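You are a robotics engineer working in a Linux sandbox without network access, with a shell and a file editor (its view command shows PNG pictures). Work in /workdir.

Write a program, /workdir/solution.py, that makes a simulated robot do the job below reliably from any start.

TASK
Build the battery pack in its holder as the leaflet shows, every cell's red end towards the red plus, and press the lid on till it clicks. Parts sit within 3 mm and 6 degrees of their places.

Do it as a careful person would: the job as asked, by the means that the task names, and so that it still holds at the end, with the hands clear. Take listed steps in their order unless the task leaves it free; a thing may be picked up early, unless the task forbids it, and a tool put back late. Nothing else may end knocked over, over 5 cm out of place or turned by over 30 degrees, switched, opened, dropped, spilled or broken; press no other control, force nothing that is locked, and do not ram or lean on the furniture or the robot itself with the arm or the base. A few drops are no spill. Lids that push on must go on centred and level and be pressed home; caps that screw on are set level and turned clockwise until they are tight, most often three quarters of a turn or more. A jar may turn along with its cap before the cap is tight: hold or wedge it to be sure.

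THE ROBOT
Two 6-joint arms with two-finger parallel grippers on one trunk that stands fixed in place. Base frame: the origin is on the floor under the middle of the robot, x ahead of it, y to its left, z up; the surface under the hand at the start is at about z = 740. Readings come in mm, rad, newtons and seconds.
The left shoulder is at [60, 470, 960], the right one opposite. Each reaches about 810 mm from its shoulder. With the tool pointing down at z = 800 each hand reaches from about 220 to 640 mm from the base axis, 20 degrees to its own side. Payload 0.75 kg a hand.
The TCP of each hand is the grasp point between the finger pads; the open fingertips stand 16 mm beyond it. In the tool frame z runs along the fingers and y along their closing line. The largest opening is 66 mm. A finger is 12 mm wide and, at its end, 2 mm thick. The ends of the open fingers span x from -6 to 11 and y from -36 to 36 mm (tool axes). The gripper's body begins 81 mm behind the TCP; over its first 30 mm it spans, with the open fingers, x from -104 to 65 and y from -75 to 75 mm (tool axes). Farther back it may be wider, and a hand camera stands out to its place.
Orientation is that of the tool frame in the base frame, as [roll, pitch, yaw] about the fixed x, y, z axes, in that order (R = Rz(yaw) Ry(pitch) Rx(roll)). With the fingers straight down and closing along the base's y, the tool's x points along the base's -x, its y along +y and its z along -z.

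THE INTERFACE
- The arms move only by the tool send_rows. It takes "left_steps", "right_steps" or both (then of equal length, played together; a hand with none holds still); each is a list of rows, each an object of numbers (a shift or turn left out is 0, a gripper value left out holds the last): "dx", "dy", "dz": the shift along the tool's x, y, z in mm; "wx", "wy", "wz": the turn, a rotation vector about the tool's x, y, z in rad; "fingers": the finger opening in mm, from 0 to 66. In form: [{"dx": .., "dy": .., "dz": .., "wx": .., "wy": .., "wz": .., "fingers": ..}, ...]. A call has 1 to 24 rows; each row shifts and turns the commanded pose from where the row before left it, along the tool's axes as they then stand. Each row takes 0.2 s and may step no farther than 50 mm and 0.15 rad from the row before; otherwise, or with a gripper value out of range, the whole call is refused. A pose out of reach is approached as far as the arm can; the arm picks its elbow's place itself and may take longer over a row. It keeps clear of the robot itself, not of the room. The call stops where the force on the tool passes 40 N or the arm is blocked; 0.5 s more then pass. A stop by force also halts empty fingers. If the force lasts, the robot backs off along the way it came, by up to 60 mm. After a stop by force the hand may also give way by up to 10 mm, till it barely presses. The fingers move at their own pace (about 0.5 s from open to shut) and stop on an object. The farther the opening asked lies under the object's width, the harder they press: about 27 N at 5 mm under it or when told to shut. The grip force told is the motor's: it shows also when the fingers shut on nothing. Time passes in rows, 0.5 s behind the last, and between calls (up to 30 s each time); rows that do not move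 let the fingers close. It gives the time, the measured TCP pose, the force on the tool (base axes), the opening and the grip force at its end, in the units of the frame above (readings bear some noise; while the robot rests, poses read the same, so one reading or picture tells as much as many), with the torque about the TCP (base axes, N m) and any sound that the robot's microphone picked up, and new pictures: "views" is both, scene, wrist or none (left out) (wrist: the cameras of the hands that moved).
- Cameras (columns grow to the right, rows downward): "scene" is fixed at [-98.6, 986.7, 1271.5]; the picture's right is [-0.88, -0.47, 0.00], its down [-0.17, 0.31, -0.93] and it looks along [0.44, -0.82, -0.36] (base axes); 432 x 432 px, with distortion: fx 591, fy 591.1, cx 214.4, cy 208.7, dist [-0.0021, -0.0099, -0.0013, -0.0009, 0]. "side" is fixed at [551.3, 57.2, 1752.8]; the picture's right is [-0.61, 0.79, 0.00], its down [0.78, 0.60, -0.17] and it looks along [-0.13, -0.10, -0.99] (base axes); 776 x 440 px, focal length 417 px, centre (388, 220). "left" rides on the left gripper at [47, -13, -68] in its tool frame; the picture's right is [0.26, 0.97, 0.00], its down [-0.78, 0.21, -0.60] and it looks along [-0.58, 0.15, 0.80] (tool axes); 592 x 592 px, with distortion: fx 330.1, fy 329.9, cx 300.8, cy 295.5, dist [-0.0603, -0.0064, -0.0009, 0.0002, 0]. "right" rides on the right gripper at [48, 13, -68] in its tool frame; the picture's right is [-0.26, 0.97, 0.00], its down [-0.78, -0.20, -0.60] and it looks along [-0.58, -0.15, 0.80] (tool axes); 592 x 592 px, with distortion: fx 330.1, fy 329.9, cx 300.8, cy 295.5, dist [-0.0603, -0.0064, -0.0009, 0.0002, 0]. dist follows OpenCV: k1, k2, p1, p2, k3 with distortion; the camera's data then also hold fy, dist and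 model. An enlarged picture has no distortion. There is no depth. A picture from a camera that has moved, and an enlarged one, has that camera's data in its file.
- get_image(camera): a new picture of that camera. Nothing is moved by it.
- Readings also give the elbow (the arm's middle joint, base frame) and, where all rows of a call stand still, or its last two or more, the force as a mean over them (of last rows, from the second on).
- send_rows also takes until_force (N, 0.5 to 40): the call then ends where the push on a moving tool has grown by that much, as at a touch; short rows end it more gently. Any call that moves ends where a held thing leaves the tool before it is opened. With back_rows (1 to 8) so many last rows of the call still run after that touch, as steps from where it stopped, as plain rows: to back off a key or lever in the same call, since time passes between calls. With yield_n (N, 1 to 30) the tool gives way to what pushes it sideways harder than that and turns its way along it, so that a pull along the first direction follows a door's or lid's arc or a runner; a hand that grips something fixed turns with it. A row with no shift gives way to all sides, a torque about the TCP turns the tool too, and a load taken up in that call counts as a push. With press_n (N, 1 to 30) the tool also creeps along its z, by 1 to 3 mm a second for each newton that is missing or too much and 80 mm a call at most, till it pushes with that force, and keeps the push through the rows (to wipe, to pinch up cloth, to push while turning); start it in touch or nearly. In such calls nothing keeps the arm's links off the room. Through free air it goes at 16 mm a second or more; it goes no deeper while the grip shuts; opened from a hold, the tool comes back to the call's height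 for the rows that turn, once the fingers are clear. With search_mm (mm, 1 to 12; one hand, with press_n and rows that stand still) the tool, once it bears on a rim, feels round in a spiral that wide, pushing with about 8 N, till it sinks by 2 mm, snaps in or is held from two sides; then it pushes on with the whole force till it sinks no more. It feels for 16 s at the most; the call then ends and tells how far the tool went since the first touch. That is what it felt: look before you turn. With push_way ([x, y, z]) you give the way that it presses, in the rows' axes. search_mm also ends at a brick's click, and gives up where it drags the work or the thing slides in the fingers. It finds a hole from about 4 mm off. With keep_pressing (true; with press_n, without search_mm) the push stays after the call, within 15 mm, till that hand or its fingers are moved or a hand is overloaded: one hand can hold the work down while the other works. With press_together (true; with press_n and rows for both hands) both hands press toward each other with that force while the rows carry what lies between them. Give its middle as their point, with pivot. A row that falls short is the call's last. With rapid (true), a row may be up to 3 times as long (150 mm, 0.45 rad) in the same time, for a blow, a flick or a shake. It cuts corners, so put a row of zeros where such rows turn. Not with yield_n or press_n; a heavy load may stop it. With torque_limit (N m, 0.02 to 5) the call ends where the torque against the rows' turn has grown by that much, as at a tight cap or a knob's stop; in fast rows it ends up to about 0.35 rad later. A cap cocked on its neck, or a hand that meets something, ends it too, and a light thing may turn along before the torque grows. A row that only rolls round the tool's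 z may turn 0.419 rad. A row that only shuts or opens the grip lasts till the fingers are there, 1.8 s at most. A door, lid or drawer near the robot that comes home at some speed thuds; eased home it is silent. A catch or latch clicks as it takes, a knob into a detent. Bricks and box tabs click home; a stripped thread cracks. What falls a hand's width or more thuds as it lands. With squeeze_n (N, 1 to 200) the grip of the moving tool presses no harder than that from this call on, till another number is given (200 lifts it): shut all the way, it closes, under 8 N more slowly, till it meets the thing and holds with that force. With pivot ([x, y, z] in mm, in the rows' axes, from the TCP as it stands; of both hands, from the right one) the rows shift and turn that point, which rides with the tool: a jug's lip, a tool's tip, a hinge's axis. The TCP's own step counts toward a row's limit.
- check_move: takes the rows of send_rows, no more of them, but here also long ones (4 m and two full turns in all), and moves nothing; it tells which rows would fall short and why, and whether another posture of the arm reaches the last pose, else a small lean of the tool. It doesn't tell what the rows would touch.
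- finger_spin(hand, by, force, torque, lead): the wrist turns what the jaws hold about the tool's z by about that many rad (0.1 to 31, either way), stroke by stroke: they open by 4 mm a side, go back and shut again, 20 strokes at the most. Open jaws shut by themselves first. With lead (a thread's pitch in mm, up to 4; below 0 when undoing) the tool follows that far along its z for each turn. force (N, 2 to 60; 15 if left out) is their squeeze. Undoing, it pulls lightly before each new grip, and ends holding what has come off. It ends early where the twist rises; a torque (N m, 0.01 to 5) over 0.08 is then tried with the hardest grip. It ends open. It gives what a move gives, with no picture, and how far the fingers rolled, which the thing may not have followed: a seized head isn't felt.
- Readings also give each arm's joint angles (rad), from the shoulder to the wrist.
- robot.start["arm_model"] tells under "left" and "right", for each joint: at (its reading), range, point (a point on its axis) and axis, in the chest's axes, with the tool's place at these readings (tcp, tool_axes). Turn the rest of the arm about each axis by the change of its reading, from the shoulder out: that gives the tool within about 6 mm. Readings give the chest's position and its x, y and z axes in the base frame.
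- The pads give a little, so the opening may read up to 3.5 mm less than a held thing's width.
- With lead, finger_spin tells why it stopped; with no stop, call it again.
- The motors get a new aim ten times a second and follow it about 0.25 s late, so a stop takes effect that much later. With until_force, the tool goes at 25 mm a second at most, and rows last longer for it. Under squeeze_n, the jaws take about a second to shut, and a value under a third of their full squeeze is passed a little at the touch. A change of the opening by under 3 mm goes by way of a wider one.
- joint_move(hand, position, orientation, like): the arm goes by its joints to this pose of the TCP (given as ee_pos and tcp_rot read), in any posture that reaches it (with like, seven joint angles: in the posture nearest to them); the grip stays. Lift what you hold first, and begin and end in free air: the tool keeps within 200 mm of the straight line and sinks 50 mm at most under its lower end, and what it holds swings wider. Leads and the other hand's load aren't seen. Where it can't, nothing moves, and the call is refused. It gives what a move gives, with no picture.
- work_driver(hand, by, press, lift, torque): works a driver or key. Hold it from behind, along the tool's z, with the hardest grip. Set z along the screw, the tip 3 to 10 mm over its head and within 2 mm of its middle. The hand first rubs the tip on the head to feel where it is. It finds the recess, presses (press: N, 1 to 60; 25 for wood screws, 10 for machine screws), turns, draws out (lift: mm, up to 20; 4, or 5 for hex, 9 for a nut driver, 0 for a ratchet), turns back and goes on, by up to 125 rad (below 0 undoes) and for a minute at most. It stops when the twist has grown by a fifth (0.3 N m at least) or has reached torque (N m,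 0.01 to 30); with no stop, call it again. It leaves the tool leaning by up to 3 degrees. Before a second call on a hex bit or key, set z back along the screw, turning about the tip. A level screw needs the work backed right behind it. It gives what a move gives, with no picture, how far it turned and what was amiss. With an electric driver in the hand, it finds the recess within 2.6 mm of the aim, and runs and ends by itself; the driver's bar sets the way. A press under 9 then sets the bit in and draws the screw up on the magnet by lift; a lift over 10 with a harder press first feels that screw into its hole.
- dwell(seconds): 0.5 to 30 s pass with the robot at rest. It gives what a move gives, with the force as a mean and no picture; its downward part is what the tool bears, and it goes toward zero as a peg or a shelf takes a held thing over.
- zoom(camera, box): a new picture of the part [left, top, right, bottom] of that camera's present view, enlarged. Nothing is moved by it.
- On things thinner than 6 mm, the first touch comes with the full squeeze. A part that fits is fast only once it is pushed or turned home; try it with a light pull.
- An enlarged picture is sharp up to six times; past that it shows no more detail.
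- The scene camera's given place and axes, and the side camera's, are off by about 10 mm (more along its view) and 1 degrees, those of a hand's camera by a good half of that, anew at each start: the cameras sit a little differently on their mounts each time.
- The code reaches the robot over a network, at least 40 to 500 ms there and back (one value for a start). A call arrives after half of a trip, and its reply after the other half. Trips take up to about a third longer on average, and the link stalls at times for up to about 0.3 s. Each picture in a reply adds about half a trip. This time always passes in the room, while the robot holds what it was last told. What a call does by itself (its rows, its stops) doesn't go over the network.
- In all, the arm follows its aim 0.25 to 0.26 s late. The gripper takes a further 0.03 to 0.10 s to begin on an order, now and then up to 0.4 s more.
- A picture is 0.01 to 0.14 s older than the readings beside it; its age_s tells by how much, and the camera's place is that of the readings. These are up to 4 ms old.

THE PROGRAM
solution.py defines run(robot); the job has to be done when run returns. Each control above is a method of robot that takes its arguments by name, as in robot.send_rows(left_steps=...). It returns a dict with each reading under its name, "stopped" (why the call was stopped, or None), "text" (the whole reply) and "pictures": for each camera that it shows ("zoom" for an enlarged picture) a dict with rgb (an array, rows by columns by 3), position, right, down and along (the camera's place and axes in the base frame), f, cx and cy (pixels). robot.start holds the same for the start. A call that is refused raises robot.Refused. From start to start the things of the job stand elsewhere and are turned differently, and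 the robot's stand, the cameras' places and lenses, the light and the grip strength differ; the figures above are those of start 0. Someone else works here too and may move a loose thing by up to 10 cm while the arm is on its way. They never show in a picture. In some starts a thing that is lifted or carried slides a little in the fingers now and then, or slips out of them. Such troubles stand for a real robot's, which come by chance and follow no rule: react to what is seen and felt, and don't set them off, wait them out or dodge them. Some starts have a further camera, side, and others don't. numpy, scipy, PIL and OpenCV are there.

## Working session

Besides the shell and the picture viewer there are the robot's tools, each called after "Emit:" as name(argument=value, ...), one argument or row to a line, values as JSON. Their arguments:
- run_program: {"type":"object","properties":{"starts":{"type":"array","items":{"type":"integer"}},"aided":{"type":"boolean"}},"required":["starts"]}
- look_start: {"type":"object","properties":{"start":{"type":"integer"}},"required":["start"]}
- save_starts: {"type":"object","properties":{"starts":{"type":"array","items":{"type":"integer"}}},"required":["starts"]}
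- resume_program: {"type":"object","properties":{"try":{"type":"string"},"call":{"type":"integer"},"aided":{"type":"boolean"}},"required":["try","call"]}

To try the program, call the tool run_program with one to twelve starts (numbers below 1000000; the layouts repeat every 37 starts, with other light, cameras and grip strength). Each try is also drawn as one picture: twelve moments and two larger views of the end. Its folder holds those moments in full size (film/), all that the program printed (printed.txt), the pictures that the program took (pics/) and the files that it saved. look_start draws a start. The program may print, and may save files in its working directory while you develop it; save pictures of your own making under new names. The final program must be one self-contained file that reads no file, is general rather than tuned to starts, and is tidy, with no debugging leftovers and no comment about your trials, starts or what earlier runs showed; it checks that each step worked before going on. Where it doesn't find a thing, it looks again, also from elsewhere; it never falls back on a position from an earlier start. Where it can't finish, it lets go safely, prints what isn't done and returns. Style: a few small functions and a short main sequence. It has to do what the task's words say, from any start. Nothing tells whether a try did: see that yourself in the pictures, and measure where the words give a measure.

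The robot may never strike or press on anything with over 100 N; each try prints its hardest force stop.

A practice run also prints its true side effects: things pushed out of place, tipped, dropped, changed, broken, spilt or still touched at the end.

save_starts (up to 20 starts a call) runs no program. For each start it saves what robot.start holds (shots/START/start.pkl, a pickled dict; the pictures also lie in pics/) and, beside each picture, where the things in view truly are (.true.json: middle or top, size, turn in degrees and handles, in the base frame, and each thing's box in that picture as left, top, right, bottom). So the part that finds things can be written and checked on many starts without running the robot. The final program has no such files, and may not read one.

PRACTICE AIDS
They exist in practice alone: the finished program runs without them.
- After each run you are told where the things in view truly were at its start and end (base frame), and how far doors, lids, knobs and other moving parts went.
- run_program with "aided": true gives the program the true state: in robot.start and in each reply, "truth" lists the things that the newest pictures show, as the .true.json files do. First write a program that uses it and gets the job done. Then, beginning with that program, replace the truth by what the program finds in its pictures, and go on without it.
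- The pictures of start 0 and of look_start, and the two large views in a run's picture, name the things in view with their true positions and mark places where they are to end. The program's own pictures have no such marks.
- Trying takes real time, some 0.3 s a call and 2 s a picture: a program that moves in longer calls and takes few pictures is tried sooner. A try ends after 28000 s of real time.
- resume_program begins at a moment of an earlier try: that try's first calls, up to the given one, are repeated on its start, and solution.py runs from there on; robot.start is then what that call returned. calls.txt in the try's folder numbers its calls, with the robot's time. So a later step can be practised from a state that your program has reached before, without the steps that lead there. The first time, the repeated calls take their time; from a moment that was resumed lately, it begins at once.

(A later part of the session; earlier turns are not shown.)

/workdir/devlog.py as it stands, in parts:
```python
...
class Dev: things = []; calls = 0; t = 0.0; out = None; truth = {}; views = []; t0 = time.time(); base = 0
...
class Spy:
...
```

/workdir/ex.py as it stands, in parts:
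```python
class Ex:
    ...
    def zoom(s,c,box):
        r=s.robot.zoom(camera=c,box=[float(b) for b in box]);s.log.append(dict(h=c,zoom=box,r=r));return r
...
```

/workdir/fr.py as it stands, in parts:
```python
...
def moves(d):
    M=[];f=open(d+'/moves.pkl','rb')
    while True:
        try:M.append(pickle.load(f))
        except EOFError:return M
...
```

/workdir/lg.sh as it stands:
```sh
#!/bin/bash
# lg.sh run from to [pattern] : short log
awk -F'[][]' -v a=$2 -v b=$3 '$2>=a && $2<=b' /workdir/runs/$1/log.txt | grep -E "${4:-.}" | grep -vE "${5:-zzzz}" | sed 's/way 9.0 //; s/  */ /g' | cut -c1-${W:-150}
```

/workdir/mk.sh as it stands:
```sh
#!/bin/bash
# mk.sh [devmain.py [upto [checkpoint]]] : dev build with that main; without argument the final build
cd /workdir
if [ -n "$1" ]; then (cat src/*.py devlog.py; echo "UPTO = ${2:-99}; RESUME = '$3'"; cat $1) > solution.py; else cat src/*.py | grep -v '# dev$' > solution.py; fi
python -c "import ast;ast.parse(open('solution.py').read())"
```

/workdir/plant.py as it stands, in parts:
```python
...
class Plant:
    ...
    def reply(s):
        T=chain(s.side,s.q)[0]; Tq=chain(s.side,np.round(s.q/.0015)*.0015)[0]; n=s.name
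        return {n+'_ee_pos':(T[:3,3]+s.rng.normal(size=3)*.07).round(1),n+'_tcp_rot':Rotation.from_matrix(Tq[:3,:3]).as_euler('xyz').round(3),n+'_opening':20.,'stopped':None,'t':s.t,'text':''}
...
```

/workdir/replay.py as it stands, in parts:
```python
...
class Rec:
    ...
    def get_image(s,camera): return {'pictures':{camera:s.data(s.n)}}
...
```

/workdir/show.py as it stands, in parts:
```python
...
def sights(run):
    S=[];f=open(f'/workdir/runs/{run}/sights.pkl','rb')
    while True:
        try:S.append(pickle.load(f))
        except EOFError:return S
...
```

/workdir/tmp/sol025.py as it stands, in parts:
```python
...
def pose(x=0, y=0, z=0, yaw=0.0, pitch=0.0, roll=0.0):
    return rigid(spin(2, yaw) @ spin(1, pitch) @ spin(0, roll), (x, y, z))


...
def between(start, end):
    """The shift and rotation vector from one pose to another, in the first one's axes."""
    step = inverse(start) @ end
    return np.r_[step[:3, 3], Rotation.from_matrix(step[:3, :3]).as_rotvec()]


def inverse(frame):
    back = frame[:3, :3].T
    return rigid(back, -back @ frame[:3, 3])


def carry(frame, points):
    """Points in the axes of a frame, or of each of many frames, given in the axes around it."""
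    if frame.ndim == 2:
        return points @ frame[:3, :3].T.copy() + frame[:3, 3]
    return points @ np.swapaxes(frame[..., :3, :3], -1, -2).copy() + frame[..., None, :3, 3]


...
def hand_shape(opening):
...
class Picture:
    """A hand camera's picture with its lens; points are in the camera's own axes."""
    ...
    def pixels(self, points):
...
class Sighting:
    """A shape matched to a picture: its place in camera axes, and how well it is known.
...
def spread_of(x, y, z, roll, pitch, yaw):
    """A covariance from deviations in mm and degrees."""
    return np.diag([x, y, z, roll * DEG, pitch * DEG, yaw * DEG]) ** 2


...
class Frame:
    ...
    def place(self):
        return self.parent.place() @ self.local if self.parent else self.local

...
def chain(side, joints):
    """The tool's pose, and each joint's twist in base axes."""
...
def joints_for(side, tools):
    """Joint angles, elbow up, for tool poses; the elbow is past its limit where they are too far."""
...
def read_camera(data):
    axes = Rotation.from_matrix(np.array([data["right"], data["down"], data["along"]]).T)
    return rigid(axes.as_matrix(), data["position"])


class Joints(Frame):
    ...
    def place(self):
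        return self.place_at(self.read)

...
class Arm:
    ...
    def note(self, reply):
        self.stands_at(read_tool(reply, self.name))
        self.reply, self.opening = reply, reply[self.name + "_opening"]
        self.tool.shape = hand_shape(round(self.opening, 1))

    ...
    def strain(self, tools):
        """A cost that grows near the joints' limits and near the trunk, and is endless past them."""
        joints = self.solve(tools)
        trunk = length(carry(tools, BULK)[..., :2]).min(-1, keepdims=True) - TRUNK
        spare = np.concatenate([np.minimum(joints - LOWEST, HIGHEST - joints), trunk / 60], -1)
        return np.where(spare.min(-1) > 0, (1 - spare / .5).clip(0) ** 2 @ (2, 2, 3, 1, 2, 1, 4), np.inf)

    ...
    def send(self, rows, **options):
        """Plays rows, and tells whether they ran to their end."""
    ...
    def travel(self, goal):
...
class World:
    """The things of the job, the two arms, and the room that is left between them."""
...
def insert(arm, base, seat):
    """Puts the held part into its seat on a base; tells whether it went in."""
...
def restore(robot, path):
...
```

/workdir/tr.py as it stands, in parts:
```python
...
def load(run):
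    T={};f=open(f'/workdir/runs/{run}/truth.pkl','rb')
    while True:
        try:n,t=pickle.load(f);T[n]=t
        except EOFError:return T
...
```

```bash
cd /workdir; ls runs/025_start97/ck*; W=210 ./lg.sh 025_start97 228 243; cat solution.py | tail -30; python - <<E
import pickle
f=open('runs/025_start97/truth.pkl','rb')
while True:
    try: n,T=pickle.load(f)
    except EOFError: break
    if 230<n<240:
        for t in T[:6]: print(n,t)
E
```

```text
runs/025_start97/ck1125.pkl
runs/025_start97/ck1189.pkl
runs/025_start97/ck1223.pkl
runs/025_start97/ck1256.pkl
runs/025_start97/ck1327.pkl
runs/025_start97/ck1360.pkl
runs/025_start97/ck1398.pkl
runs/025_start97/ck1470.pkl
runs/025_start97/ck151.pkl
runs/025_start97/ck1510.pkl
runs/025_start97/ck1691.pkl
runs/025_start97/ck184.pkl
runs/025_start97/ck1940.pkl
runs/025_start97/ck394.pkl
runs/025_start97/ck574.pkl
runs/025_start97/ck758.pkl
runs/025_start97/ck792.pkl
runs/025_start97/ck871.pkl
runs/025_start97/ck90.pkl
[228] view right tool (351.4 20.2 798.4 | 178.9 -20.7 80.8) open 2.0
[228] see holder 0.79/43 (461.6 -103.4 739.8 | 0.0 -0.0 -89.3) [ 0.33 -0.37 -0.11 0.02 -0.03 -0.03]
[228] see plate 0.98/10 (450.6 -0.3 760.2 | -0.0 0.2 0.9) [-0.08 -0.09 0.04 0.02 -0. 0. ]
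[228] see plate 0.96/11 (353.1 26.0 781.0 | -0.9 0.9 80.4) [-0.96 -0.01 -0.03 0.04 -0.03 -0. ]
[228] TRUE plate off [-7.74 4.03 -0.12] rel [-0.53 -1.66 0.7 ] tilt 1 mine 1.4 yaw -0.4
[228] easiest 0.32 (451.3 -69.5 760.1 | 0.1 0.2 0.8)
[231] F r t469 miss -2 7 -6 11 -2 -9 | lag 1 1 -15 14 3 -13 | F [-0. 1. 5.] step -81 -9 -21 -587 156 -4615 
[232] view right tool (448.8 -67.3 807.6 | -179.6 -21.2 0.7) open 2.0
[232] see holder 0.66/135 (463.3 -103.5 740.1 | 0.0 -0.1 -89.2) [ 0.26 1.17 0.26 0.03 -0.06 -0.01]
[232] see shell 0.76/358 (463.0 -103.8 748.6 | -0.1 0.3 -89.2) [ 0.21 0.25 0.13 -0.01 0.2 -0.07]
[232] see plate 0.96/18 (451.3 0.0 760.2 | -0.0 0.0 0.9) [ 0.25 0. -0.01 -0.06 -0.04 -0.03]
[232] see plate 0.97/11 (454.0 -66.5 789.8 | 0.4 0.5 0.9) [-0.06 -0. -0.01 -0. -0.01 -0.01]
[232] TRUE plate off [-7.15 -6.41 0.21] rel [ 0.21 -0.12 1.03] tilt 0 mine 0.7 yaw -0.9
[233] F r t472 miss 2 -3 -2 2 4 3 | lag -1 -8 -10 5 9 -1 | F [0. 0. 4.] step 4 5 23 -22 -24 25 
[234] view right tool (448.6 -67.3 801.0 | -179.6 -21.5 0.6) open 2.0
[234] see holder 0.67/97 (462.6 -103.1 739.8 | -0.0 -0.1 -89.2) [ 0.18 0.14 -0.04 -0.03 -0.05 -0.02]
[234] see shell 0.75/340 (462.9 -103.8 748.7 | -0.1 0.2 -89.2) [ 0.23 0.02 0.18 0. 0.1 -0.04]
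[234] see plate 0.97/20 (451.3 -0.0 760.3 | -0.0 0.0 0.8) [ 0.16 -0.01 -0.02 -0.04 -0.01 -0.02]
[234] see plate 0.97/11 (454.5 -66.9 783.5 | 0.4 0.2 0.7) [-0.02 -0. -0.01 0. -0.01 0. ]
[234] TRUE plate off [-7.57 -7.01 -0.44] rel [-0.21 -0.7 0.37] tilt 0 mine 0.4 yaw -0.7
[234] square [-2.73 -2.35 -2.31 -0.27 -0.03 0.12]
[235] S r t474 miss 3 -4 3 2 -2 1 | lag 0 -6 -4 5 3 -3 | F [-2. -3. 5.] step 2 0 15 -8 -7 9 [-0.97 0.95 -0.08]
[236] S r t476 miss -1 0 -3 0 -2 0 | lag 2 -5 -10 3 3 2 | F [-0. 2. 4.] step -3 5 2 -1 -9 0 [1.41 0.79 0.85]
[237] S r t476 miss -2 -2 1 -1 -3 -2 | lag -5 -7 -7 2 1 -6 | F [3. 3. 3.] step 1 4 4 -3 -5 5 [1.58 0.18 0.81]
[238] S r t478 miss -2 2 -2 0 0 -1 | lag -5 -2 -9 3 5 -5 | F [3. 3. 4.] step 2 0 4 -1 0 3 [ 0.86 -0.36 -0.25]
[239] S r t478 miss -1 0 1 1 -1 0 | lag -3 -5 -2 4 4 -4 | F [-1. -1. 5.] step 2 5 1 -1 -3 3 [-0.21 -0.26 -0.62]
[239] above [-0.22 -0.25 1.18 0.23 0.12 -0.08]
[240] S r t480 miss 1 -5 0 -3 4 0 | lag 0 -10 -4 0 9 -4 | F [-4. -5. 8.] step 0 9 1 -3 -10 2 [0.24 0.17 3.12]
[240] down 10.0 [ 0.25 0.16 -0.88 0.18 -0.09 0.15]
[241] F r t481 miss 0 0 -1 -6 2 -1 | lag 1 41 8 -9 -3 3 | F [ 0. -0. -9.] step 0 -26 -2 11 27 -15 
[242] F r t482 miss 0 2 0 -6 2 2 | lag 1 42 9 -9 -3 6 | F [-0. -2. -8.] step 0 -11 -2 10 10 -5 
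[243] F r t484 miss 0 -3 6 3 -6 -6 | lag 0 -9 -2 6 0 -11 | F [0. 3. 4.] step 0 16 -5 1 -11 6 
import cv2, numpy as np
def run(robot):
    def save(r,n,k): cv2.imwrite(n+'.png',r['pictures'][k]['rgb'][...,::-1])
    r=robot.get_image(camera='right'); save(r,'a','right')
    for t in r['truth'] if isinstance(r['truth'],list) else r['truth']['things']:
        if 'plate' in t['name'] or 'shell' in t['name']: print(t)
    save(robot.zoom(camera='right',box=[150,100,450,400]),'b','zoom')
    r=robot.get_image(camera='scene'); save(r,'c','scene')
    d=r['pictures']['scene']; p=np.array([445,-75,770.])-d['position']; u=d['cx']+d['f']*(p@d['right'])/(p@d['along']); v=d['cy']+d['f']*(p@d['down'])/(p@d['along'])
    save(robot.zoom(camera='scene',box=[int(u-36),int(v-36),int(u+36),int(v+36)]),'d','zoom')
232 {'name': 'grey pack shell', 'centre': [459.0, -110.0, 754.0], 'size': [216.0, 98.0, 13.0], 'yaw': -90.0, 'tilt': 0, 'foot_top_z': [748.0, 761.0]}
232 {'name': 'nickel contact plate', 'centre': [447.0, -73.0, 790.0], 'size': [3.0, 62.0, 18.0], 'yaw': -90.0, 'tilt': 0, 'foot_top_z': [781.0, 799.0]}
232 {'name': 'nickel contact plate', 'centre': [372.0, 178.0, 755.0], 'size': [3.0, 62.0, 18.0], 'yaw': -95.0, 'tilt': 0, 'foot_top_z': [746.0, 764.0]}
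232 {'name': 'nickel contact plate', 'centre': [445.0, -7.0, 760.0], 'size': [3.0, 62.0, 18.0], 'yaw': -90.0, 'tilt': 0, 'foot_top_z': [751.0, 769.0]}
232 {'name': 'nickel contact plate', 'centre': [365.0, 98.0, 755.0], 'size': [3.0, 62.0, 18.0], 'yaw': -95.0, 'tilt': 0, 'foot_top_z': [746.0, 764.0]}
232 {'name': 'green guard board', 'centre': [425.0, 153.0, 755.0], 'size': [110.0, 3.0, 18.0], 'yaw': -95.0, 'tilt': 0, 'foot_top_z': [746.0, 764.0]}
234 {'name': 'grey pack shell', 'centre': [459.0, -110.0, 754.0], 'size': [216.0, 98.0, 13.0], 'yaw': -90.0, 'tilt': 0, 'foot_top_z': [748.0, 761.0]}
234 {'name': 'nickel contact plate', 'centre': [447.0, -74.0, 783.0], 'size': [3.0, 62.0, 18.0], 'yaw': -90.0, 'tilt': 0, 'foot_top_z': [774.0, 793.0]}
234 {'name': 'nickel contact plate', 'centre': [372.0, 178.0, 755.0], 'size': [3.0, 62.0, 18.0], 'yaw': -95.0, 'tilt': 0, 'foot_top_z': [746.0, 764.0]}
234 {'name': 'nickel contact plate', 'centre': [445.0, -7.0, 760.0], 'size': [3.0, 62.0, 18.0], 'yaw': -90.0, 'tilt': 0, 'foot_top_z': [751.0, 769.0]}
234 {'name': 'nickel contact plate', 'centre': [365.0, 98.0, 755.0], 'size': [3.0, 62.0, 18.0], 'yaw': -95.0, 'tilt': 0, 'foot_top_z': [746.0, 764.0]}
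234 {'name': 'green guard board', 'centre': [425.0, 153.0, 755.0], 'size': [110.0, 3.0, 18.0], 'yaw': -95.0, 'tilt': 0, 'foot_top_z': [746.0, 764.0]}
```

```bash
cd /workdir; cat > p1.py <<'E'
def run(robot):
    robot = Spy(robot)
    start = robot.start
    world = restore(robot, RESUME)
    for a in world.arms: a.note(start); a.aim = a.joints.read
    L, R = world.arms
    def shot(tag, cam, P, half):
        r = robot.get_image(camera=cam); d = r['pictures'][cam]
        cv2.imwrite(tag + '.png', d['rgb'][..., ::-1]); pickle.dump({k: v for k, v in d.items() if k != 'rgb'}, open(tag + '.pkl', 'wb'))
        print(tag, [(t['name'][-5:], t['centre'], t['yaw'], t['tilt']) for t in Dev.things if ('plate' in t['name'] or 'shell' in t['name']) and t['centre'][1] < 0])
        a = L if cam == 'left' else R
        u = Picture(d).pixels(carry(inverse(a.camera.place()), np.array(P)))
        z = robot.zoom(camera=cam, box=[int(u[0] - half), int(u[1] - half), int(u[0] + half), int(u[1] + half)])['pictures']['zoom']
        cv2.imwrite(tag + 'z.png', z['rgb'][..., ::-1])
    P = (451, -69, 765)
    L.travel(pose(451, 120, 830, -90 * DEG) @ pose(pitch=-10 * DEG) @ DOWN)
    shot('l0', 'left', P, 70); shot('r0', 'right', P, 120)
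    down = (R.tool.place()[:3, :3].T @ (0, 0, -1))
    t0 = R.tool.place()
    R.send([dict(zip(ROW, (5 * down).tolist()))]); R.note(robot.dwell(seconds=.5))
    print('moved', (R.tool.place() - t0)[:3, 3], R.reply['right_force'])
    shot('l1', 'left', P, 70); shot('r1', 'right', P, 120)
    R.send(10 * [{"dz": 0}], press_n=6, search_mm=4, push_way=down.tolist())
    print('moved', (R.tool.place() - t0)[:3, 3], R.reply['right_force'], R.reply['t'], R.reply['text'][:300])
    shot('l2', 'left', P, 70); shot('r2', 'right', P, 120)
E
./mk.sh p1.py 99 /workdir/runs/025_start97/ck184.pkl; sed -n 236,242p runs/025_start97/calls.txt | cut -c1-150
```

```text
236 475.5 s send_rows
237 476.5 s send_rows
238 477.5 s send_rows
239 478.4 s send_rows
240 479.5 s send_rows
241 481.3 s send_rows
242 482.5 s send_rows
```

Emit:
resume_program(
  try="025_start97",
  call=239,
  aided=true,
)

```text
start 97: the program ran to its end; ended at 497 s after 16 calls; force stops 0; side effects: bp plate is still touched; picture: runs/027_start97/film.png
truly, at the start (base frame, mm): grey pack shell middle [293.0, -109.0, 746.0], turned -89.0 degrees; nickel contact plate middle [376.0, 219.0, 755.0], turned -95.0 degrees; nickel contact plate middle [372.0, 179.0, 755.0], turned -95.0 degrees; nickel contact plate middle [368.0, 139.0, 755.0], turned -95.0 degrees; nickel contact plate middle [364.0, 99.0, 755.0], turned -95.0 degrees; green guard board middle [425.0, 154.0, 755.0], turned -95.0 degrees; blue pack connector middle [268.0, 110.0, 749.0], turned -78.0 degrees; white thermal cutout middle [286.0, 40.0, 748.0], turned 140.0 degrees; lithium cell middle [361.0, -329.0, 755.0], turned -83.0 degrees; lithium cell middle [371.0, -413.0, 755.0], turned 97.0 degrees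; lithium cell middle [399.0, -325.0, 755.0], turned -83.0 degrees; lithium cell middle [409.0, -408.0, 755.0], turned -83.0 degrees; lithium cell middle [437.0, -320.0, 755.0], turned 97.0 degrees; lithium cell middle [447.0, -404.0, 755.0], turned -83.0 degrees; lithium cell middle [475.0, -316.0, 755.0], turned 97.0 degrees; lithium cell middle [484.0, -399.0, 755.0], turned -83.0 degrees
truly, at the end (base frame, mm): grey pack shell middle [459.0, -109.0, 754.0], turned -90.0 degrees; nickel contact plate middle [448.0, -75.0, 765.0], turned -89.0 degrees; nickel contact plate middle [372.0, 178.0, 755.0], turned -95.0 degrees; nickel contact plate middle [445.0, -6.0, 760.0], turned -90.0 degrees; nickel contact plate middle [365.0, 98.0, 755.0], turned -95.0 degrees; green guard board middle [425.0, 153.0, 755.0], turned -95.0 degrees; blue pack connector middle [268.0, 110.0, 749.0], turned -78.0 degrees; white thermal cutout middle [286.0, 40.0, 748.0], turned 140.0 degrees; lithium cell middle [361.0, -329.0, 755.0], turned -83.0 degrees; lithium cell middle [371.0, -413.0, 755.0], turned 97.0 degrees; lithium cell middle [399.0, -325.0, 755.0], turned -83.0 degrees; lithium cell middle [409.0, -408.0, 755.0], turned -83.0 degrees; lithium cell middle [437.0, -320.0, 755.0], turned 97.0 degrees; lithium cell middle [447.0, -404.0, 755.0], turned -83.0 degrees; lithium cell middle [475.0, -316.0, 755.0], turned 97.0 degrees; lithium cell middle [484.0, -399.0, 755.0], turned -83.0 degrees
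l0 [('shell', [459.0, -110.0, 754.0], -90.0, 0), ('plate', [447.0, -75.0, 770.0], -90.0, 0), ('plate', [445.0, -7.0, 760.0], -90.0, 0)]
r0 [('shell', [459.0, -110.0, 754.0], -90.0, 0), ('plate', [447.0, -75.0, 770.0], -90.0, 0), ('plate', [445.0, -7.0, 760.0], -90.0, 0)]
moved [ 0.59  1.17 -1.84] [0.5, 1.0, 8.0]
l1 [('shell', [459.0, -110.0, 754.0], -90.0, 0), ('plate', [448.0, -74.0, 770.0], -90.0, 1), ('plate', [445.0, -7.0, 760.0], -90.0, 0)]
r1 [('shell', [459.0, -110.0, 754.0], -90.0, 0), ('plate', [448.0, -74.0, 769.0], -90.0, 1), ('plate', [445.0, -7.0, 760.0], -90.0, 0)]
moved [-0.3  0.7 -7.6] [-0.3, 1.0, 2.3] 495.3 t: 495.3
left_ee_pos: [447.3, 110.5, 828.1]
left_tcp_rot: [3.11, 0.152, 1.532]
left_force: [4.4, -4.2, 1.3]
left_mean force: [-5.83, 5.3, 2.4]
left_moment: [0.16, 0.29, -0.06]
left_opening: 65.9
left_gripper_force: 0.0
left_joint angles: [0.71, 0.677, 0.0, 1.346, 0.117, 1.004, -0.955]
left_elbow: [2
l2 [('shell', [459.0, -109.0, 754.0], -90.0, 0), ('plate', [448.0, -75.0, 765.0], -89.0, 10), ('plate', [445.0, -6.0, 760.0], -90.0, 0)]
r2 [('shell', [459.0, -109.0, 754.0], -90.0, 0), ('plate', [448.0, -75.0, 765.0], -89.0, 10), ('plate', [445.0, -6.0, 760.0], -90.0, 0)]
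```

```bash
cd /workdir; cat > tmp/q1.py <<'E'
import sys; sys.path.insert(0,'/workdir')
exec(open('/workdir/solution.py').read())
d='runs/025_start97/'; e='runs/027_start97/'
S=[]
f=open(d+'sights.pkl','rb')
while True:
    try: s=pickle.load(f)
    except EOFError: break
    if s['n'] in (232,234): S.append(s)
def pic(p):
    D=pickle.load(open(p+'.pkl','rb')); D['rgb']=cv2.imread(p+'.png')[...,::-1]; return D
st=pickle.load(open(d+'ck184.pkl','rb')); mount=st['arms'][1]['mount']
for s in S: print(s['n'],s['kind'],fmt(s['camera']@s['place']), s['read'])
sh=[s for s in S if s['kind']=='shell'][-1]; pl=[s for s in S if s['kind']=='plate'][-1]
D0=pic(d+'v234'); 
for tag in ('r0','r1','r2'):
    D=pic(e+tag); step=inverse(read_camera(D0))@read_camera(D)
    print(tag,'read joints',joints_for(1,read_camera(D)@inverse(mount))*1e3-sh['read']*1e3)
    guess=inverse(step)@sh['place']
    cov=[(hand_shape(2.0),sh['tool'],1.),(SHAPES['plate'],pl['place'],1.)]
    g=Sighting(Picture(D),SHAPES['shell'],guess,spread_of(2,2,2,1,1,1),cov)
    p=Sighting(Picture(D),SHAPES['plate'],pl['place'],spread_of(1,.3,1,1,3,.5),cov[:1])
    print(' shell',g.support,between(guess,g.place)/[1,1,1,DEG,DEG,DEG],'plate',p.support,between(pl['place'],p.place)/[1,1,1,DEG,DEG,DEG])
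    print(' plate in shell: by reading',fmt(inverse(guess)@pl['place']),'by picture',fmt(inverse(g.place)@pl['place']))
print('at 234',fmt(inverse(sh['place'])@pl['place']))
E
python tmp/q1.py; python - <<E
import cv2,numpy as np
e='runs/027_start97/'
cv2.imwrite('tmp/m.png',np.vstack([np.hstack([cv2.resize(cv2.imread(e+t+k+'z.png'),(480,480)) for k in '012']) for t in 'lr']))
E
```

```text
232 holder (463.3 -103.5 740.1 | 0.0 -0.1 -89.2) [ 0.86  0.75  1.32 -0.31  0.91 -2.08]
232 shell (463.0 -103.8 748.6 | -0.1 0.3 -89.2) [ 0.86  0.75  1.32 -0.31  0.91 -2.08]
232 plate (451.3 0.0 760.2 | -0.0 0.0 0.9) [ 0.86  0.75  1.32 -0.31  0.91 -2.08]
232 plate (454.0 -66.5 789.8 | 0.4 0.5 0.9) [ 0.86  0.75  1.32 -0.31  0.91 -2.08]
234 holder (462.6 -103.1 739.8 | -0.0 -0.1 -89.2) [ 0.86  0.76  1.33 -0.32  0.9  -2.06]
234 shell (462.9 -103.8 748.7 | -0.1 0.2 -89.2) [ 0.86  0.76  1.33 -0.32  0.9  -2.06]
234 plate (451.3 -0.0 760.3 | -0.0 0.0 0.8) [ 0.86  0.76  1.33 -0.32  0.9  -2.06]
234 plate (454.5 -66.9 783.5 | 0.4 0.2 0.7) [ 0.86  0.76  1.33 -0.32  0.9  -2.06]
r0 read joints [ -2.02  21.19   9.37  -7.7  -26.58   9.71]
 shell 0.7205215152318057 [ 0.21  1.07  0.34  0.05 -0.03 -0.08] plate 0.9624314800785034 [ 0.    0.   -0.   -0.   -0.09 -0.  ]
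 plate in shell: by reading (-35.1 -7.3 21.4 | 0.1 0.1 89.9) by picture (-35.3 -8.4 21.1 | 0.1 0.2 90.0)
r1 read joints [ -1.29  23.67   9.55 -14.81 -37.75  14.9 ]
 shell 0.7109537211527112 [ 0.02  1.53  0.09  0.01 -0.09 -0.06] plate 0.9609107128426496 [ 0.01 -0.    0.01  0.01 -0.08 -0.01]
 plate in shell: by reading (-36.6 -5.8 20.7 | 0.3 -0.4 90.0) by picture (-36.6 -7.4 20.7 | 0.4 -0.4 90.1)
r2 read joints [ -1.18  24.84  30.04 -27.94 -68.13  20.65]
 shell 0.7085247716500098 [-0.25  2.46  0.05  0.07 -0.09 -0.13] plate 0.9190189598432786 [-0.09  0.19  0.26 -0.33 -1.56  0.3 ]
 plate in shell: by reading (-35.5 -5.6 15.5 | 0.5 -0.9 90.6) by picture (-35.2 -8.2 15.5 | 0.6 -0.8 90.8)
at 234 (-37.0 -8.1 34.7 | 0.2 0.0 89.9)
```

```bash
cd /workdir; ls runs/026_start97 runs/026_start97/pics runs/027_start97/pics | head -50; cat > tmp/q2.py <<'E'
import sys,json,glob; sys.path.insert(0,'/workdir')
exec(open('/workdir/solution.py').read())
d='runs/025_start97/'
st=pickle.load(open(d+'ck184.pkl','rb')); mount=st['arms'][1]['mount']
f=open(d+'moves.pkl','rb')
while True:
    try: s=pickle.load(f)
    except EOFError: break
    if s['n'] in (233,238,239,240,291,292): print(s['n'],s['t'],(1e3*s['read']).round())
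for r in ('026','027'):
  for p in sorted(glob.glob(f'runs/{r}_start97/pics/*right*.json')):
    D=json.load(open(p)); D={k:np.array(v) for k,v in D.items()}
    print(p,(joints_for(1,read_camera(D)@inverse(mount))*1e3).round())
E
python tmp/q2.py; tail -20 runs/027_start97/calls.txt | cut -c1-100
```

```text
runs/026_start97:
a.png
b.png
c.png
calls.txt
d.png
film
film.png
pics
printed.txt
solution.py

runs/026_start97/pics:
335_right.json
335_right.png
336_zoom.json
336_zoom.png
337_scene.json
337_scene.png
338_zoom.json
338_zoom.png

runs/027_start97/pics:
280_left.json
280_left.png
281_zoom.json
281_zoom.png
282_right.json
282_right.png
283_zoom.json
283_zoom.png
287_left.json
287_left.png
288_zoom.json
288_zoom.png
289_right.json
289_right.png
290_zoom.json
290_zoom.png
292_left.json
292_left.png
293_zoom.json
293_zoom.png
294_right.json
294_right.png
295_zoom.json
295_zoom.png
233 472.4 [  870.   752.  1344.  -329.   895. -2050.]
238 477.5 [  865.   765.  1352.  -332.   872. -2046.]
239 478.4 [  866.   770.  1353.  -333.   868. -2043.]
240 479.5 [  867.   774.  1354.  -339.   861. -2041.]
291 540.8 [  868.   770.  1352.  -334.   870. -2050.]
292 542.0 [  866.   777.  1350.  -333.   863. -2053.]
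runs/026_start97/pics/335_right.json [  862.   784.  1334.  -328.   866. -2061.]
runs/027_start97/pics/282_right.json [  863.   780.  1338.  -329.   873. -2051.]
runs/027_start97/pics/289_right.json [  864.   783.  1338.  -336.   862. -2046.]
runs/027_start97/pics/294_right.json [  864.   784.  1358.  -350.   831. -2040.]
236 475.5 s send_rows
237 476.5 s send_rows
238 477.5 s send_rows
239 478.4 s send_rows
240 481.9 s send_rows
241 482.2 s get_image
242 482.6 s zoom
243 483.1 s get_image
244 483.5 s zoom
245 484.7 s send_rows
246 486.0 s dwell
247 486.2 s get_image
248 486.7 s zoom
249 487.1 s get_image
250 487.6 s zoom
251 495.3 s send_rows
252 495.6 s get_image
253 496.1 s zoom
254 496.6 s get_image
255 497.0 s zoom
```

View /workdir/tmp/m.png

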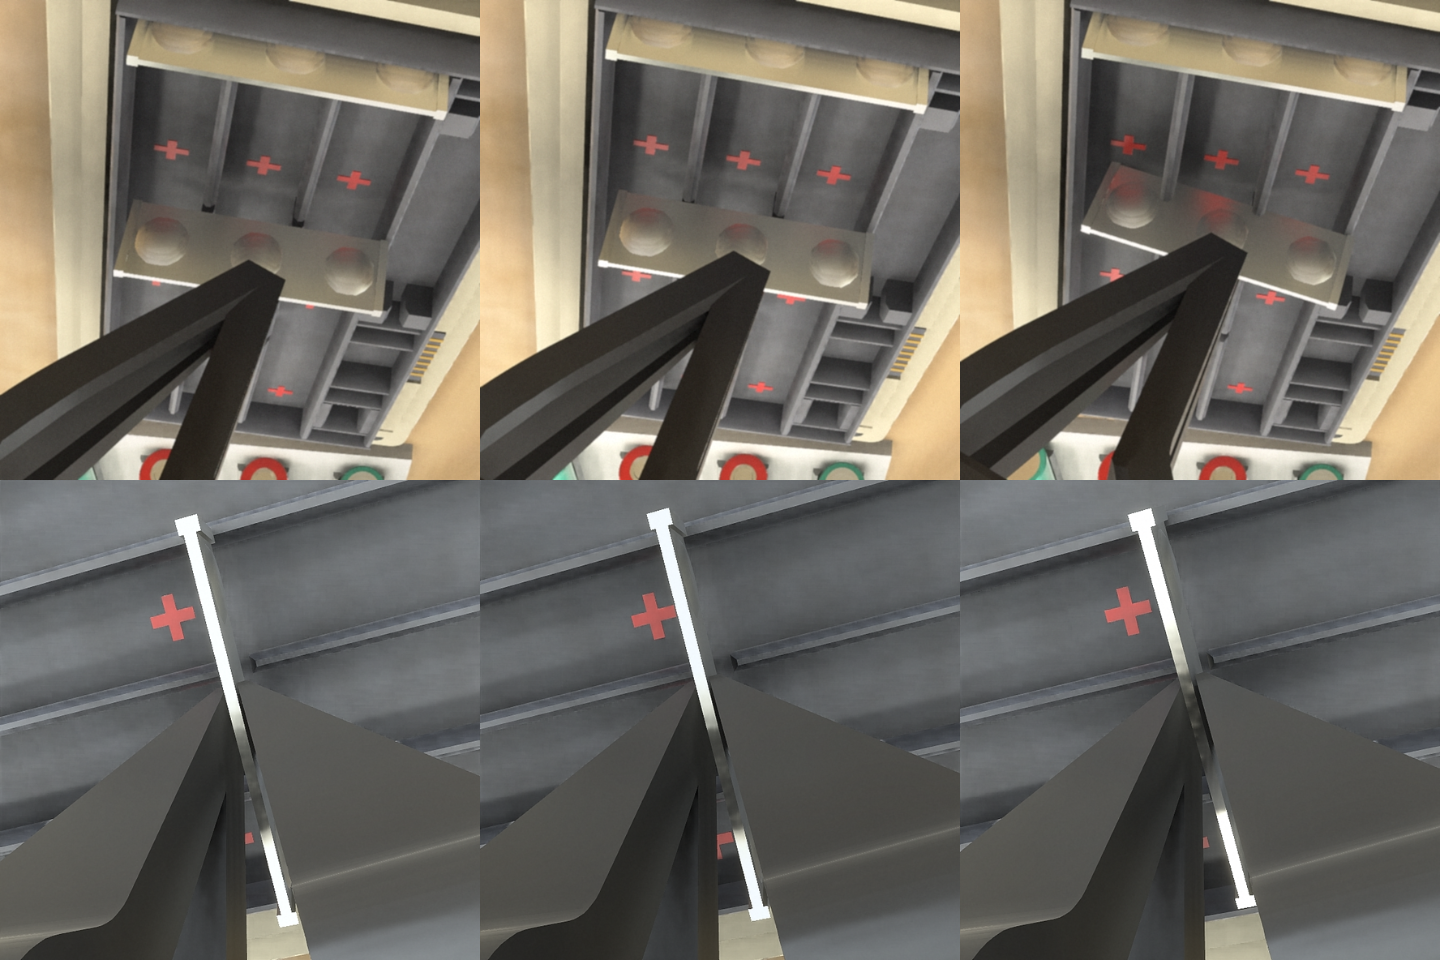

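```bash
cd /workdir; cat > tmp/q3.py <<'E'
import sys,json,glob; sys.path.insert(0,'/workdir')
exec(open('/workdir/solution.py').read())
def load(p):
    f=open(p,'rb'); L=[]
    while True:
        try: L.append(pickle.load(f))
        except EOFError: return L
for d in sorted(glob.glob('runs/025_start*')):
    M={m['n']:m for m in load(d+'/moves.pkl')}
    V={s['n']:s for s in load(d+'/sights.pkl')}
    for arm in SIDES:
        D=np.array([between(chain(SIDES[arm],M[n-1]['read'])[0],chain(SIDES[arm],v['read'])[0])/[1,1,1,DEG,DEG,DEG] for n,v in V.items() if v['arm']==arm and n-1 in M and M[n-1]['arm']==arm])
        print(d[-3:],arm[0],len(D),np.median(D,0),np.median(abs(D-np.median(D,0)),0)*1.48)
E
python tmp/q3.py; python - <<E
import json
print(json.load(open('/workdir/runs/027_start97/pics/282_right.json')))
E
```

```text
107 l 38 [-1.87  0.78 -0.39 -0.08 -0.   -0.  ] [1.14 0.79 0.59 0.09 0.08 0.07]
107 r 98 [ 1.62  1.61  0.27 -0.03 -0.06  0.02] [0.5  0.29 0.29 0.06 0.05 0.04]
109 l 51 [ 1.14 -0.8   0.18 -0.01  0.02 -0.01] [0.59 0.85 0.45 0.08 0.07 0.09]
109 r 85 [-1.09 -1.71  0.09 -0.02 -0.01  0.02] [0.44 0.45 0.4  0.07 0.07 0.05]
t75 l 84 [ 0.58  0.87  0.66  0.06 -0.03  0.02] [0.36 0.37 0.36 0.06 0.05 0.05]
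t75 r 104 [ 0.9  -1.49  0.44  0.04  0.05  0.05] [1.03 0.8  0.52 0.05 0.05 0.04]
t76 l 95 [-1.17 -0.51 -0.46 -0.07  0.07 -0.01] [0.28 0.35 0.37 0.08 0.07 0.06]
t76 r 52 [-0.38  1.29  0.09 -0.08 -0.03  0.01] [0.45 0.4  0.36 0.07 0.06 0.05]
t78 l 246 [-1.19 -1.15 -0.39 -0.01  0.03 -0.11] [0.59 0.76 0.39 0.07 0.06 0.07]
t78 r 111 [-1.01  1.19 -0.28 -0.04  0.06  0.06] [0.71 0.93 0.41 0.15 0.06 0.07]
t79 l 247 [ 0.84 -0.42  0.43  0.09 -0.02 -0.08] [0.4  0.36 0.27 0.05 0.06 0.06]
t79 r 79 [-0.08 -0.73  0.21 -0.01  0.04  0.05] [0.3  0.44 0.24 0.07 0.04 0.06]
t82 l 77 [ 0.13 -1.31  0.11 -0.05 -0.08  0.02] [0.34 0.44 0.46 0.08 0.06 0.05]
t82 r 30 [-1.58 -1.07 -0.23  0.06 -0.04  0.03] [0.9  0.34 0.41 0.12 0.08 0.07]
t87 l 63 [-0.55  2.    0.02 -0.03  0.05 -0.02] [1.09 0.39 0.55 0.06 0.05 0.05]
t87 r 124 [ 2.    0.45  0.9  -0.12  0.06  0.01] [0.33 0.4  0.4  0.06 0.06 0.04]
t88 l 73 [-1.57  0.72 -0.19 -0.07  0.01 -0.01] [0.7  0.63 0.49 0.09 0.1  0.05]
t88 r 27 [ 1.18  1.86  0.58 -0.12 -0.11 -0.01] [0.4  0.27 0.57 0.06 0.08 0.06]
t89 l 142 [0.69 0.03 0.55 0.05 0.12 0.01] [0.61 0.65 0.39 0.1  0.1  0.06]
t89 r 115 [ 0.61 -0.42  0.76 -0.06  0.09  0.02] [0.84 1.34 0.5  0.1  0.05 0.05]
t97 l 27 [-1.    1.22  0.03  0.07  0.02 -0.03] [0.74 0.41 0.6  0.05 0.09 0.06]
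t97 r 171 [ 2.21  0.64  0.5   0.1  -0.03  0.03] [0.59 0.41 0.38 0.05 0.06 0.04]
t98 l 36 [ 0.82 -0.17 -0.04 -0.12  0.12 -0.06] [1.07 0.46 0.38 0.09 0.07 0.05]
t98 r 73 [-0.42 -1.65  0.3  -0.07 -0.02 -0.04] [1.08 0.95 0.46 0.06 0.09 0.04]
{'position': [473.9, -101.3, 864.8], 'right': [-0.2789, -0.9587, -0.0562], 'down': [-0.9113, 0.2457, 0.3304], 'along': [-0.3029, 0.1433, -0.9422], 'f': 330.1, 'cx': 300.8, 'cy': 295.5, 'fy': 329.9, 'dist': [-0.0603, -0.0064, -0.0009, 0.0002, 0], 'model': 'radial', 'age_s': 0.035}
```

```bash
cd /workdir; cat > tmp/q4.py <<'E'
import sys,json,glob; sys.path.insert(0,'/workdir')
exec(open('/workdir/solution.py').read())
def load(p):
    f=open(p,'rb'); L=[]
    while True:
        try: L.append(pickle.load(f))
        except EOFError: return L
for d in sorted(glob.glob('runs/025_start*'))[:12]:
    M={m['n']:m for m in load(d+'/moves.pkl')}
    V={s['n']:s for s in load(d+'/sights.pkl')}
    for arm in SIDES:
        A=[];b=[];N=[]
        for n,v in V.items():
            if v['arm']==arm and n-1 in M and M[n-1]['arm']==arm:
                T=chain(SIDES[arm],M[n-1]['read'])[0]; C=read_camera(pickle.load(open(f'{d}/v{n}.pkl','rb')))
                A.append(np.c_[T[:3,:3],np.eye(3)]); b.append(C[:3,3]-T[:3,3]); N.append(n)
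        A=np.array(A);b=np.array(b)
        x=np.linalg.lstsq(A.reshape(-1,6),b.ravel(),rcond=None)[0]; r=b-A@x
        print(d[-3:],arm[0],len(b),x,'res',r.std(0),'lag1',[round(np.corrcoef(r[1:,k],r[:-1,k])[0,1],2) for k in range(3)])
E
python tmp/q4.py
```

```text
107 l 38 [ 47.41 -12.63 -67.51  -1.31   0.07  -0.54] res [0.28 0.23 0.25] lag1 [np.float64(-0.42), np.float64(0.01), np.float64(0.04)]
107 r 98 [ 47.54  12.61 -67.86   1.55  -0.34   0.93] res [0.18 0.2  0.21] lag1 [np.float64(-0.07), np.float64(0.06), np.float64(-0.0)]
109 l 51 [ 47.49 -12.73 -67.61   1.03  -0.03  -0.61] res [0.49 0.37 0.41] lag1 [np.float64(-0.11), np.float64(-0.0), np.float64(-0.09)]
109 r 85 [ 47.33  12.64 -67.58  -1.48   0.25   1.03] res [0.31 0.3  0.49] lag1 [np.float64(-0.28), np.float64(0.04), np.float64(-0.03)]
t75 l 84 [ 47.37 -12.61 -67.6    0.16  -0.95  -0.43] res [0.27 0.23 0.32] lag1 [np.float64(-0.21), np.float64(-0.13), np.float64(-0.17)]
t75 r 104 [ 47.47  12.6  -67.77   0.01   1.24   0.75] res [0.22 0.19 0.32] lag1 [np.float64(-0.14), np.float64(0.02), np.float64(-0.24)]
t76 l 95 [ 47.37 -12.61 -67.65  -0.37   0.71  -0.36] res [0.25 0.25 0.39] lag1 [np.float64(-0.17), np.float64(-0.24), np.float64(-0.01)]
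t76 r 52 [ 47.37  12.56 -67.69   0.26  -0.99   0.7 ] res [0.28 0.29 0.42] lag1 [np.float64(-0.13), np.float64(-0.4), np.float64(-0.17)]
t78 l 246 [ 47.29 -12.69 -67.05  -0.02   1.26  -0.06] res [0.49 0.33 0.42] lag1 [np.float64(-0.21), np.float64(0.15), np.float64(-0.05)]
t78 r 111 [ 46.95  12.85 -66.35  -0.69  -1.35   2.31] res [0.49 0.35 0.5 ] lag1 [np.float64(-0.28), np.float64(-0.06), np.float64(-0.01)]
t79 l 247 [ 46.97 -12.69 -66.52   0.61  -0.2    0.76] res [0.32 0.31 0.25] lag1 [np.float64(-0.21), np.float64(0.08), np.float64(0.12)]
t79 r 79 [ 47.26  12.73 -67.11  -1.04   0.41   1.42] res [0.32 0.2  0.2 ] lag1 [np.float64(-0.23), np.float64(0.11), np.float64(-0.12)]
t82 l 77 [ 47.34 -12.6  -67.44   0.99   0.49  -0.58] res [0.32 0.27 0.48] lag1 [np.float64(-0.37), np.float64(-0.21), np.float64(-0.1)]
t82 r 30 [ 47.5   12.69 -67.68  -1.51  -0.54   1.14] res [0.35 0.26 0.57] lag1 [np.float64(-0.4), np.float64(-0.06), np.float64(-0.32)]
t87 l 63 [ 47.52 -12.61 -67.87  -0.68  -1.07  -0.96] res [0.25 0.22 0.37] lag1 [np.float64(-0.26), np.float64(-0.12), np.float64(-0.11)]
t87 r 124 [ 47.52  12.59 -67.85   1.12   1.13   0.84] res [0.21 0.18 0.4 ] lag1 [np.float64(0.01), np.float64(0.01), np.float64(-0.08)]
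t88 l 73 [ 47.47 -12.61 -67.61  -1.03   0.09  -0.51] res [0.34 0.25 0.48] lag1 [np.float64(-0.3), np.float64(-0.24), np.float64(-0.18)]
t88 r 27 [ 47.41  12.62 -67.75   1.28  -0.31   0.84] res [0.34 0.35 0.44] lag1 [np.float64(-0.27), np.float64(-0.3), np.float64(-0.4)]
t89 l 142 [ 47.05 -12.84 -66.67   0.11  -0.67   0.66] res [0.6  0.55 0.38] lag1 [np.float64(-0.37), np.float64(-0.29), np.float64(-0.23)]
t89 r 115 [ 47.05  12.69 -66.92  -0.21   1.16   1.52] res [0.43 0.44 0.44] lag1 [np.float64(-0.23), np.float64(0.14), np.float64(0.07)]
t97 l 27 [ 47.31 -12.6  -67.24  -1.    -0.48  -0.3 ] res [0.36 0.27 0.46] lag1 [np.float64(-0.45), np.float64(0.09), np.float64(-0.39)]
t97 r 171 [ 47.54  12.6  -67.93   1.46   0.47   0.67] res [0.24 0.21 0.46] lag1 [np.float64(-0.33), np.float64(-0.09), np.float64(-0.07)]
t98 l 36 [ 47.48 -12.61 -67.66   1.09  -0.54  -0.68] res [0.29 0.28 0.26] lag1 [np.float64(-0.17), np.float64(-0.18), np.float64(-0.23)]
t98 r 73 [ 47.55  12.63 -67.98  -1.25   0.96   0.78] res [0.22 0.19 0.33] lag1 [np.float64(0.03), np.float64(0.01), np.float64(-0.06)]
```

```bash
cd /workdir; cat > p2.py <<'E'
def run(robot):
    world = World(robot); out = []
    rng = np.random.default_rng(0)
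    for arm in world.arms:
        out.append((arm.name, 'start', {k: v for k, v in robot.start.items() if k.startswith(arm.name)}, None, {k: v for k, v in robot.start['pictures'][arm.name].items() if k != 'rgb'}))
    for arm in world.arms:
        world.use(arm)
        for k in range(12):
            while True:
                T = pose(rng.uniform(330, 520), -arm.side * rng.uniform(30, 250), rng.uniform(880, 960), rng.uniform(-3, 3), rng.uniform(-.3, .5), rng.uniform(-.3, .3)) @ DOWN
                if arm.strain(T) < 2: break
            arm.travel(T); a = arm.reply
            b = robot.dwell(seconds=1.0)
            r = robot.get_image(camera=arm.name)
            if k == 0: print(list(r), r['text'][:300])
            out.append((arm.name, k, {k: v for k, v in b.items() if k.startswith(arm.name)}, {k: v for k, v in a.items() if k.startswith(arm.name)}, {k: v for k, v in r['pictures'][arm.name].items() if k != 'rgb'}))
    pickle.dump(out, open('out.pkl', 'wb'))
E
./mk.sh p2.py
```

```text
(no output)
```

Emit:
run_program(
  starts=[97,87],
)

```text
start 97: the program ran to its end; ended at 196 s after 85 calls; force stops 0; side effects: none; picture: runs/028_start97/film.png
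truly, at the start (base frame, mm): grey pack shell middle [293.0, -109.0, 746.0], turned -89.0 degrees; nickel contact plate middle [376.0, 219.0, 755.0], turned -95.0 degrees; nickel contact plate middle [372.0, 179.0, 755.0], turned -95.0 degrees; nickel contact plate middle [368.0, 139.0, 755.0], turned -95.0 degrees; nickel contact plate middle [364.0, 99.0, 755.0], turned -95.0 degrees; green guard board middle [425.0, 154.0, 755.0], turned -95.0 degrees; blue pack connector middle [268.0, 110.0, 749.0], turned -78.0 degrees; white thermal cutout middle [286.0, 40.0, 748.0], turned 140.0 degrees; lithium cell middle [361.0, -329.0, 755.0], turned -83.0 degrees; lithium cell middle [371.0, -413.0, 755.0], turned 97.0 degrees; lithium cell middle [399.0, -325.0, 755.0], turned -83.0 degrees; lithium cell middle [409.0, -408.0, 755.0], turned -83.0 degrees; lithium cell middle [437.0, -320.0, 755.0], turned 97.0 degrees; lithium cell middle [447.0, -404.0, 755.0], turned -83.0 degrees; lithium cell middle [475.0, -316.0, 755.0], turned 97.0 degrees; lithium cell middle [484.0, -399.0, 755.0], turned -83.0 degrees
truly, at the end (base frame, mm): grey pack shell middle [293.0, -109.0, 746.0], turned -89.0 degrees; nickel contact plate middle [376.0, 219.0, 755.0], turned -95.0 degrees; nickel contact plate middle [372.0, 179.0, 755.0], turned -95.0 degrees; nickel contact plate middle [368.0, 139.0, 755.0], turned -95.0 degrees; nickel contact plate middle [364.0, 99.0, 755.0], turned -95.0 degrees; green guard board middle [425.0, 154.0, 755.0], turned -95.0 degrees; blue pack connector middle [268.0, 110.0, 749.0], turned -78.0 degrees; white thermal cutout middle [286.0, 40.0, 748.0], turned 140.0 degrees; lithium cell middle [361.0, -329.0, 755.0], turned -83.0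 degrees; lithium cell middle [371.0, -413.0, 755.0], turned 97.0 degrees; lithium cell middle [399.0, -325.0, 755.0], turned -83.0 degrees; lithium cell middle [409.0, -408.0, 755.0], turned -83.0 degrees; lithium cell middle [437.0, -320.0, 755.0], turned 97.0 degrees; lithium cell middle [447.0, -404.0, 755.0], turned -83.0 degrees; lithium cell middle [475.0, -316.0, 755.0], turned 97.0 degrees; lithium cell middle [484.0, -399.0, 755.0], turned -83.0 degrees
['stopped', 'text', 'taken', 'pictures'] taken
['stopped', 'text', 'taken', 'pictures'] taken

start 87: the program ran to its end; ended at 182 s after 85 calls; force stops 0; side effects: none; picture: runs/028_start87/film.png
truly, at the start (base frame, mm): grey pack shell middle [361.0, 5.0, 746.0], turned -85.0 degrees; nickel contact plate middle [471.0, 296.0, 755.0], turned -90.0 degrees; nickel contact plate middle [471.0, 256.0, 755.0], turned -90.0 degrees; nickel contact plate middle [471.0, 216.0, 755.0], turned -90.0 degrees; nickel contact plate middle [471.0, 176.0, 755.0], turned -90.0 degrees; green guard board middle [526.0, 236.0, 755.0], turned -90.0 degrees; blue pack connector middle [400.0, 275.0, 749.0], turned 127.0 degrees; white thermal cutout middle [370.0, 339.0, 748.0], turned -176.0 degrees; lithium cell middle [369.0, -186.0, 755.0], turned -115.0 degrees; lithium cell middle [333.0, -262.0, 755.0], turned 65.0 degrees; lithium cell middle [404.0, -203.0, 755.0], turned -115.0 degrees; lithium cell middle [368.0, -279.0, 755.0], turned -115.0 degrees; lithium cell middle [438.0, -219.0, 755.0], turned 65.0 degrees; lithium cell middle [402.0, -295.0, 755.0], turned -115.0 degrees; lithium cell middle [472.0, -235.0, 755.0], turned 65.0 degrees; lithium cell middle [437.0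, -311.0, 755.0], turned -115.0 degrees
truly, at the end (base frame, mm): grey pack shell middle [361.0, 5.0, 746.0], turned -85.0 degrees; nickel contact plate middle [471.0, 296.0, 755.0], turned -90.0 degrees; nickel contact plate middle [471.0, 256.0, 755.0], turned -90.0 degrees; nickel contact plate middle [471.0, 216.0, 755.0], turned -90.0 degrees; nickel contact plate middle [471.0, 176.0, 755.0], turned -90.0 degrees; green guard board middle [526.0, 236.0, 755.0], turned -90.0 degrees; blue pack connector middle [400.0, 275.0, 749.0], turned 127.0 degrees; white thermal cutout middle [370.0, 339.0, 748.0], turned -176.0 degrees; lithium cell middle [369.0, -186.0, 755.0], turned -115.0 degrees; lithium cell middle [333.0, -262.0, 755.0], turned 65.0 degrees; lithium cell middle [404.0, -203.0, 755.0], turned -115.0 degrees; lithium cell middle [368.0, -279.0, 755.0], turned -115.0 degrees; lithium cell middle [438.0, -219.0, 755.0], turned 65.0 degrees; lithium cell middle [402.0, -295.0, 755.0], turned -115.0 degrees; lithium cell middle [472.0, -235.0, 755.0], turned 65.0 degrees; lithium cell middle [437.0, -311.0, 755.0], turned -115.0 degrees
['stopped', 'text', 'taken', 'pictures'] taken
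['stopped', 'text', 'taken', 'pictures'] taken
```

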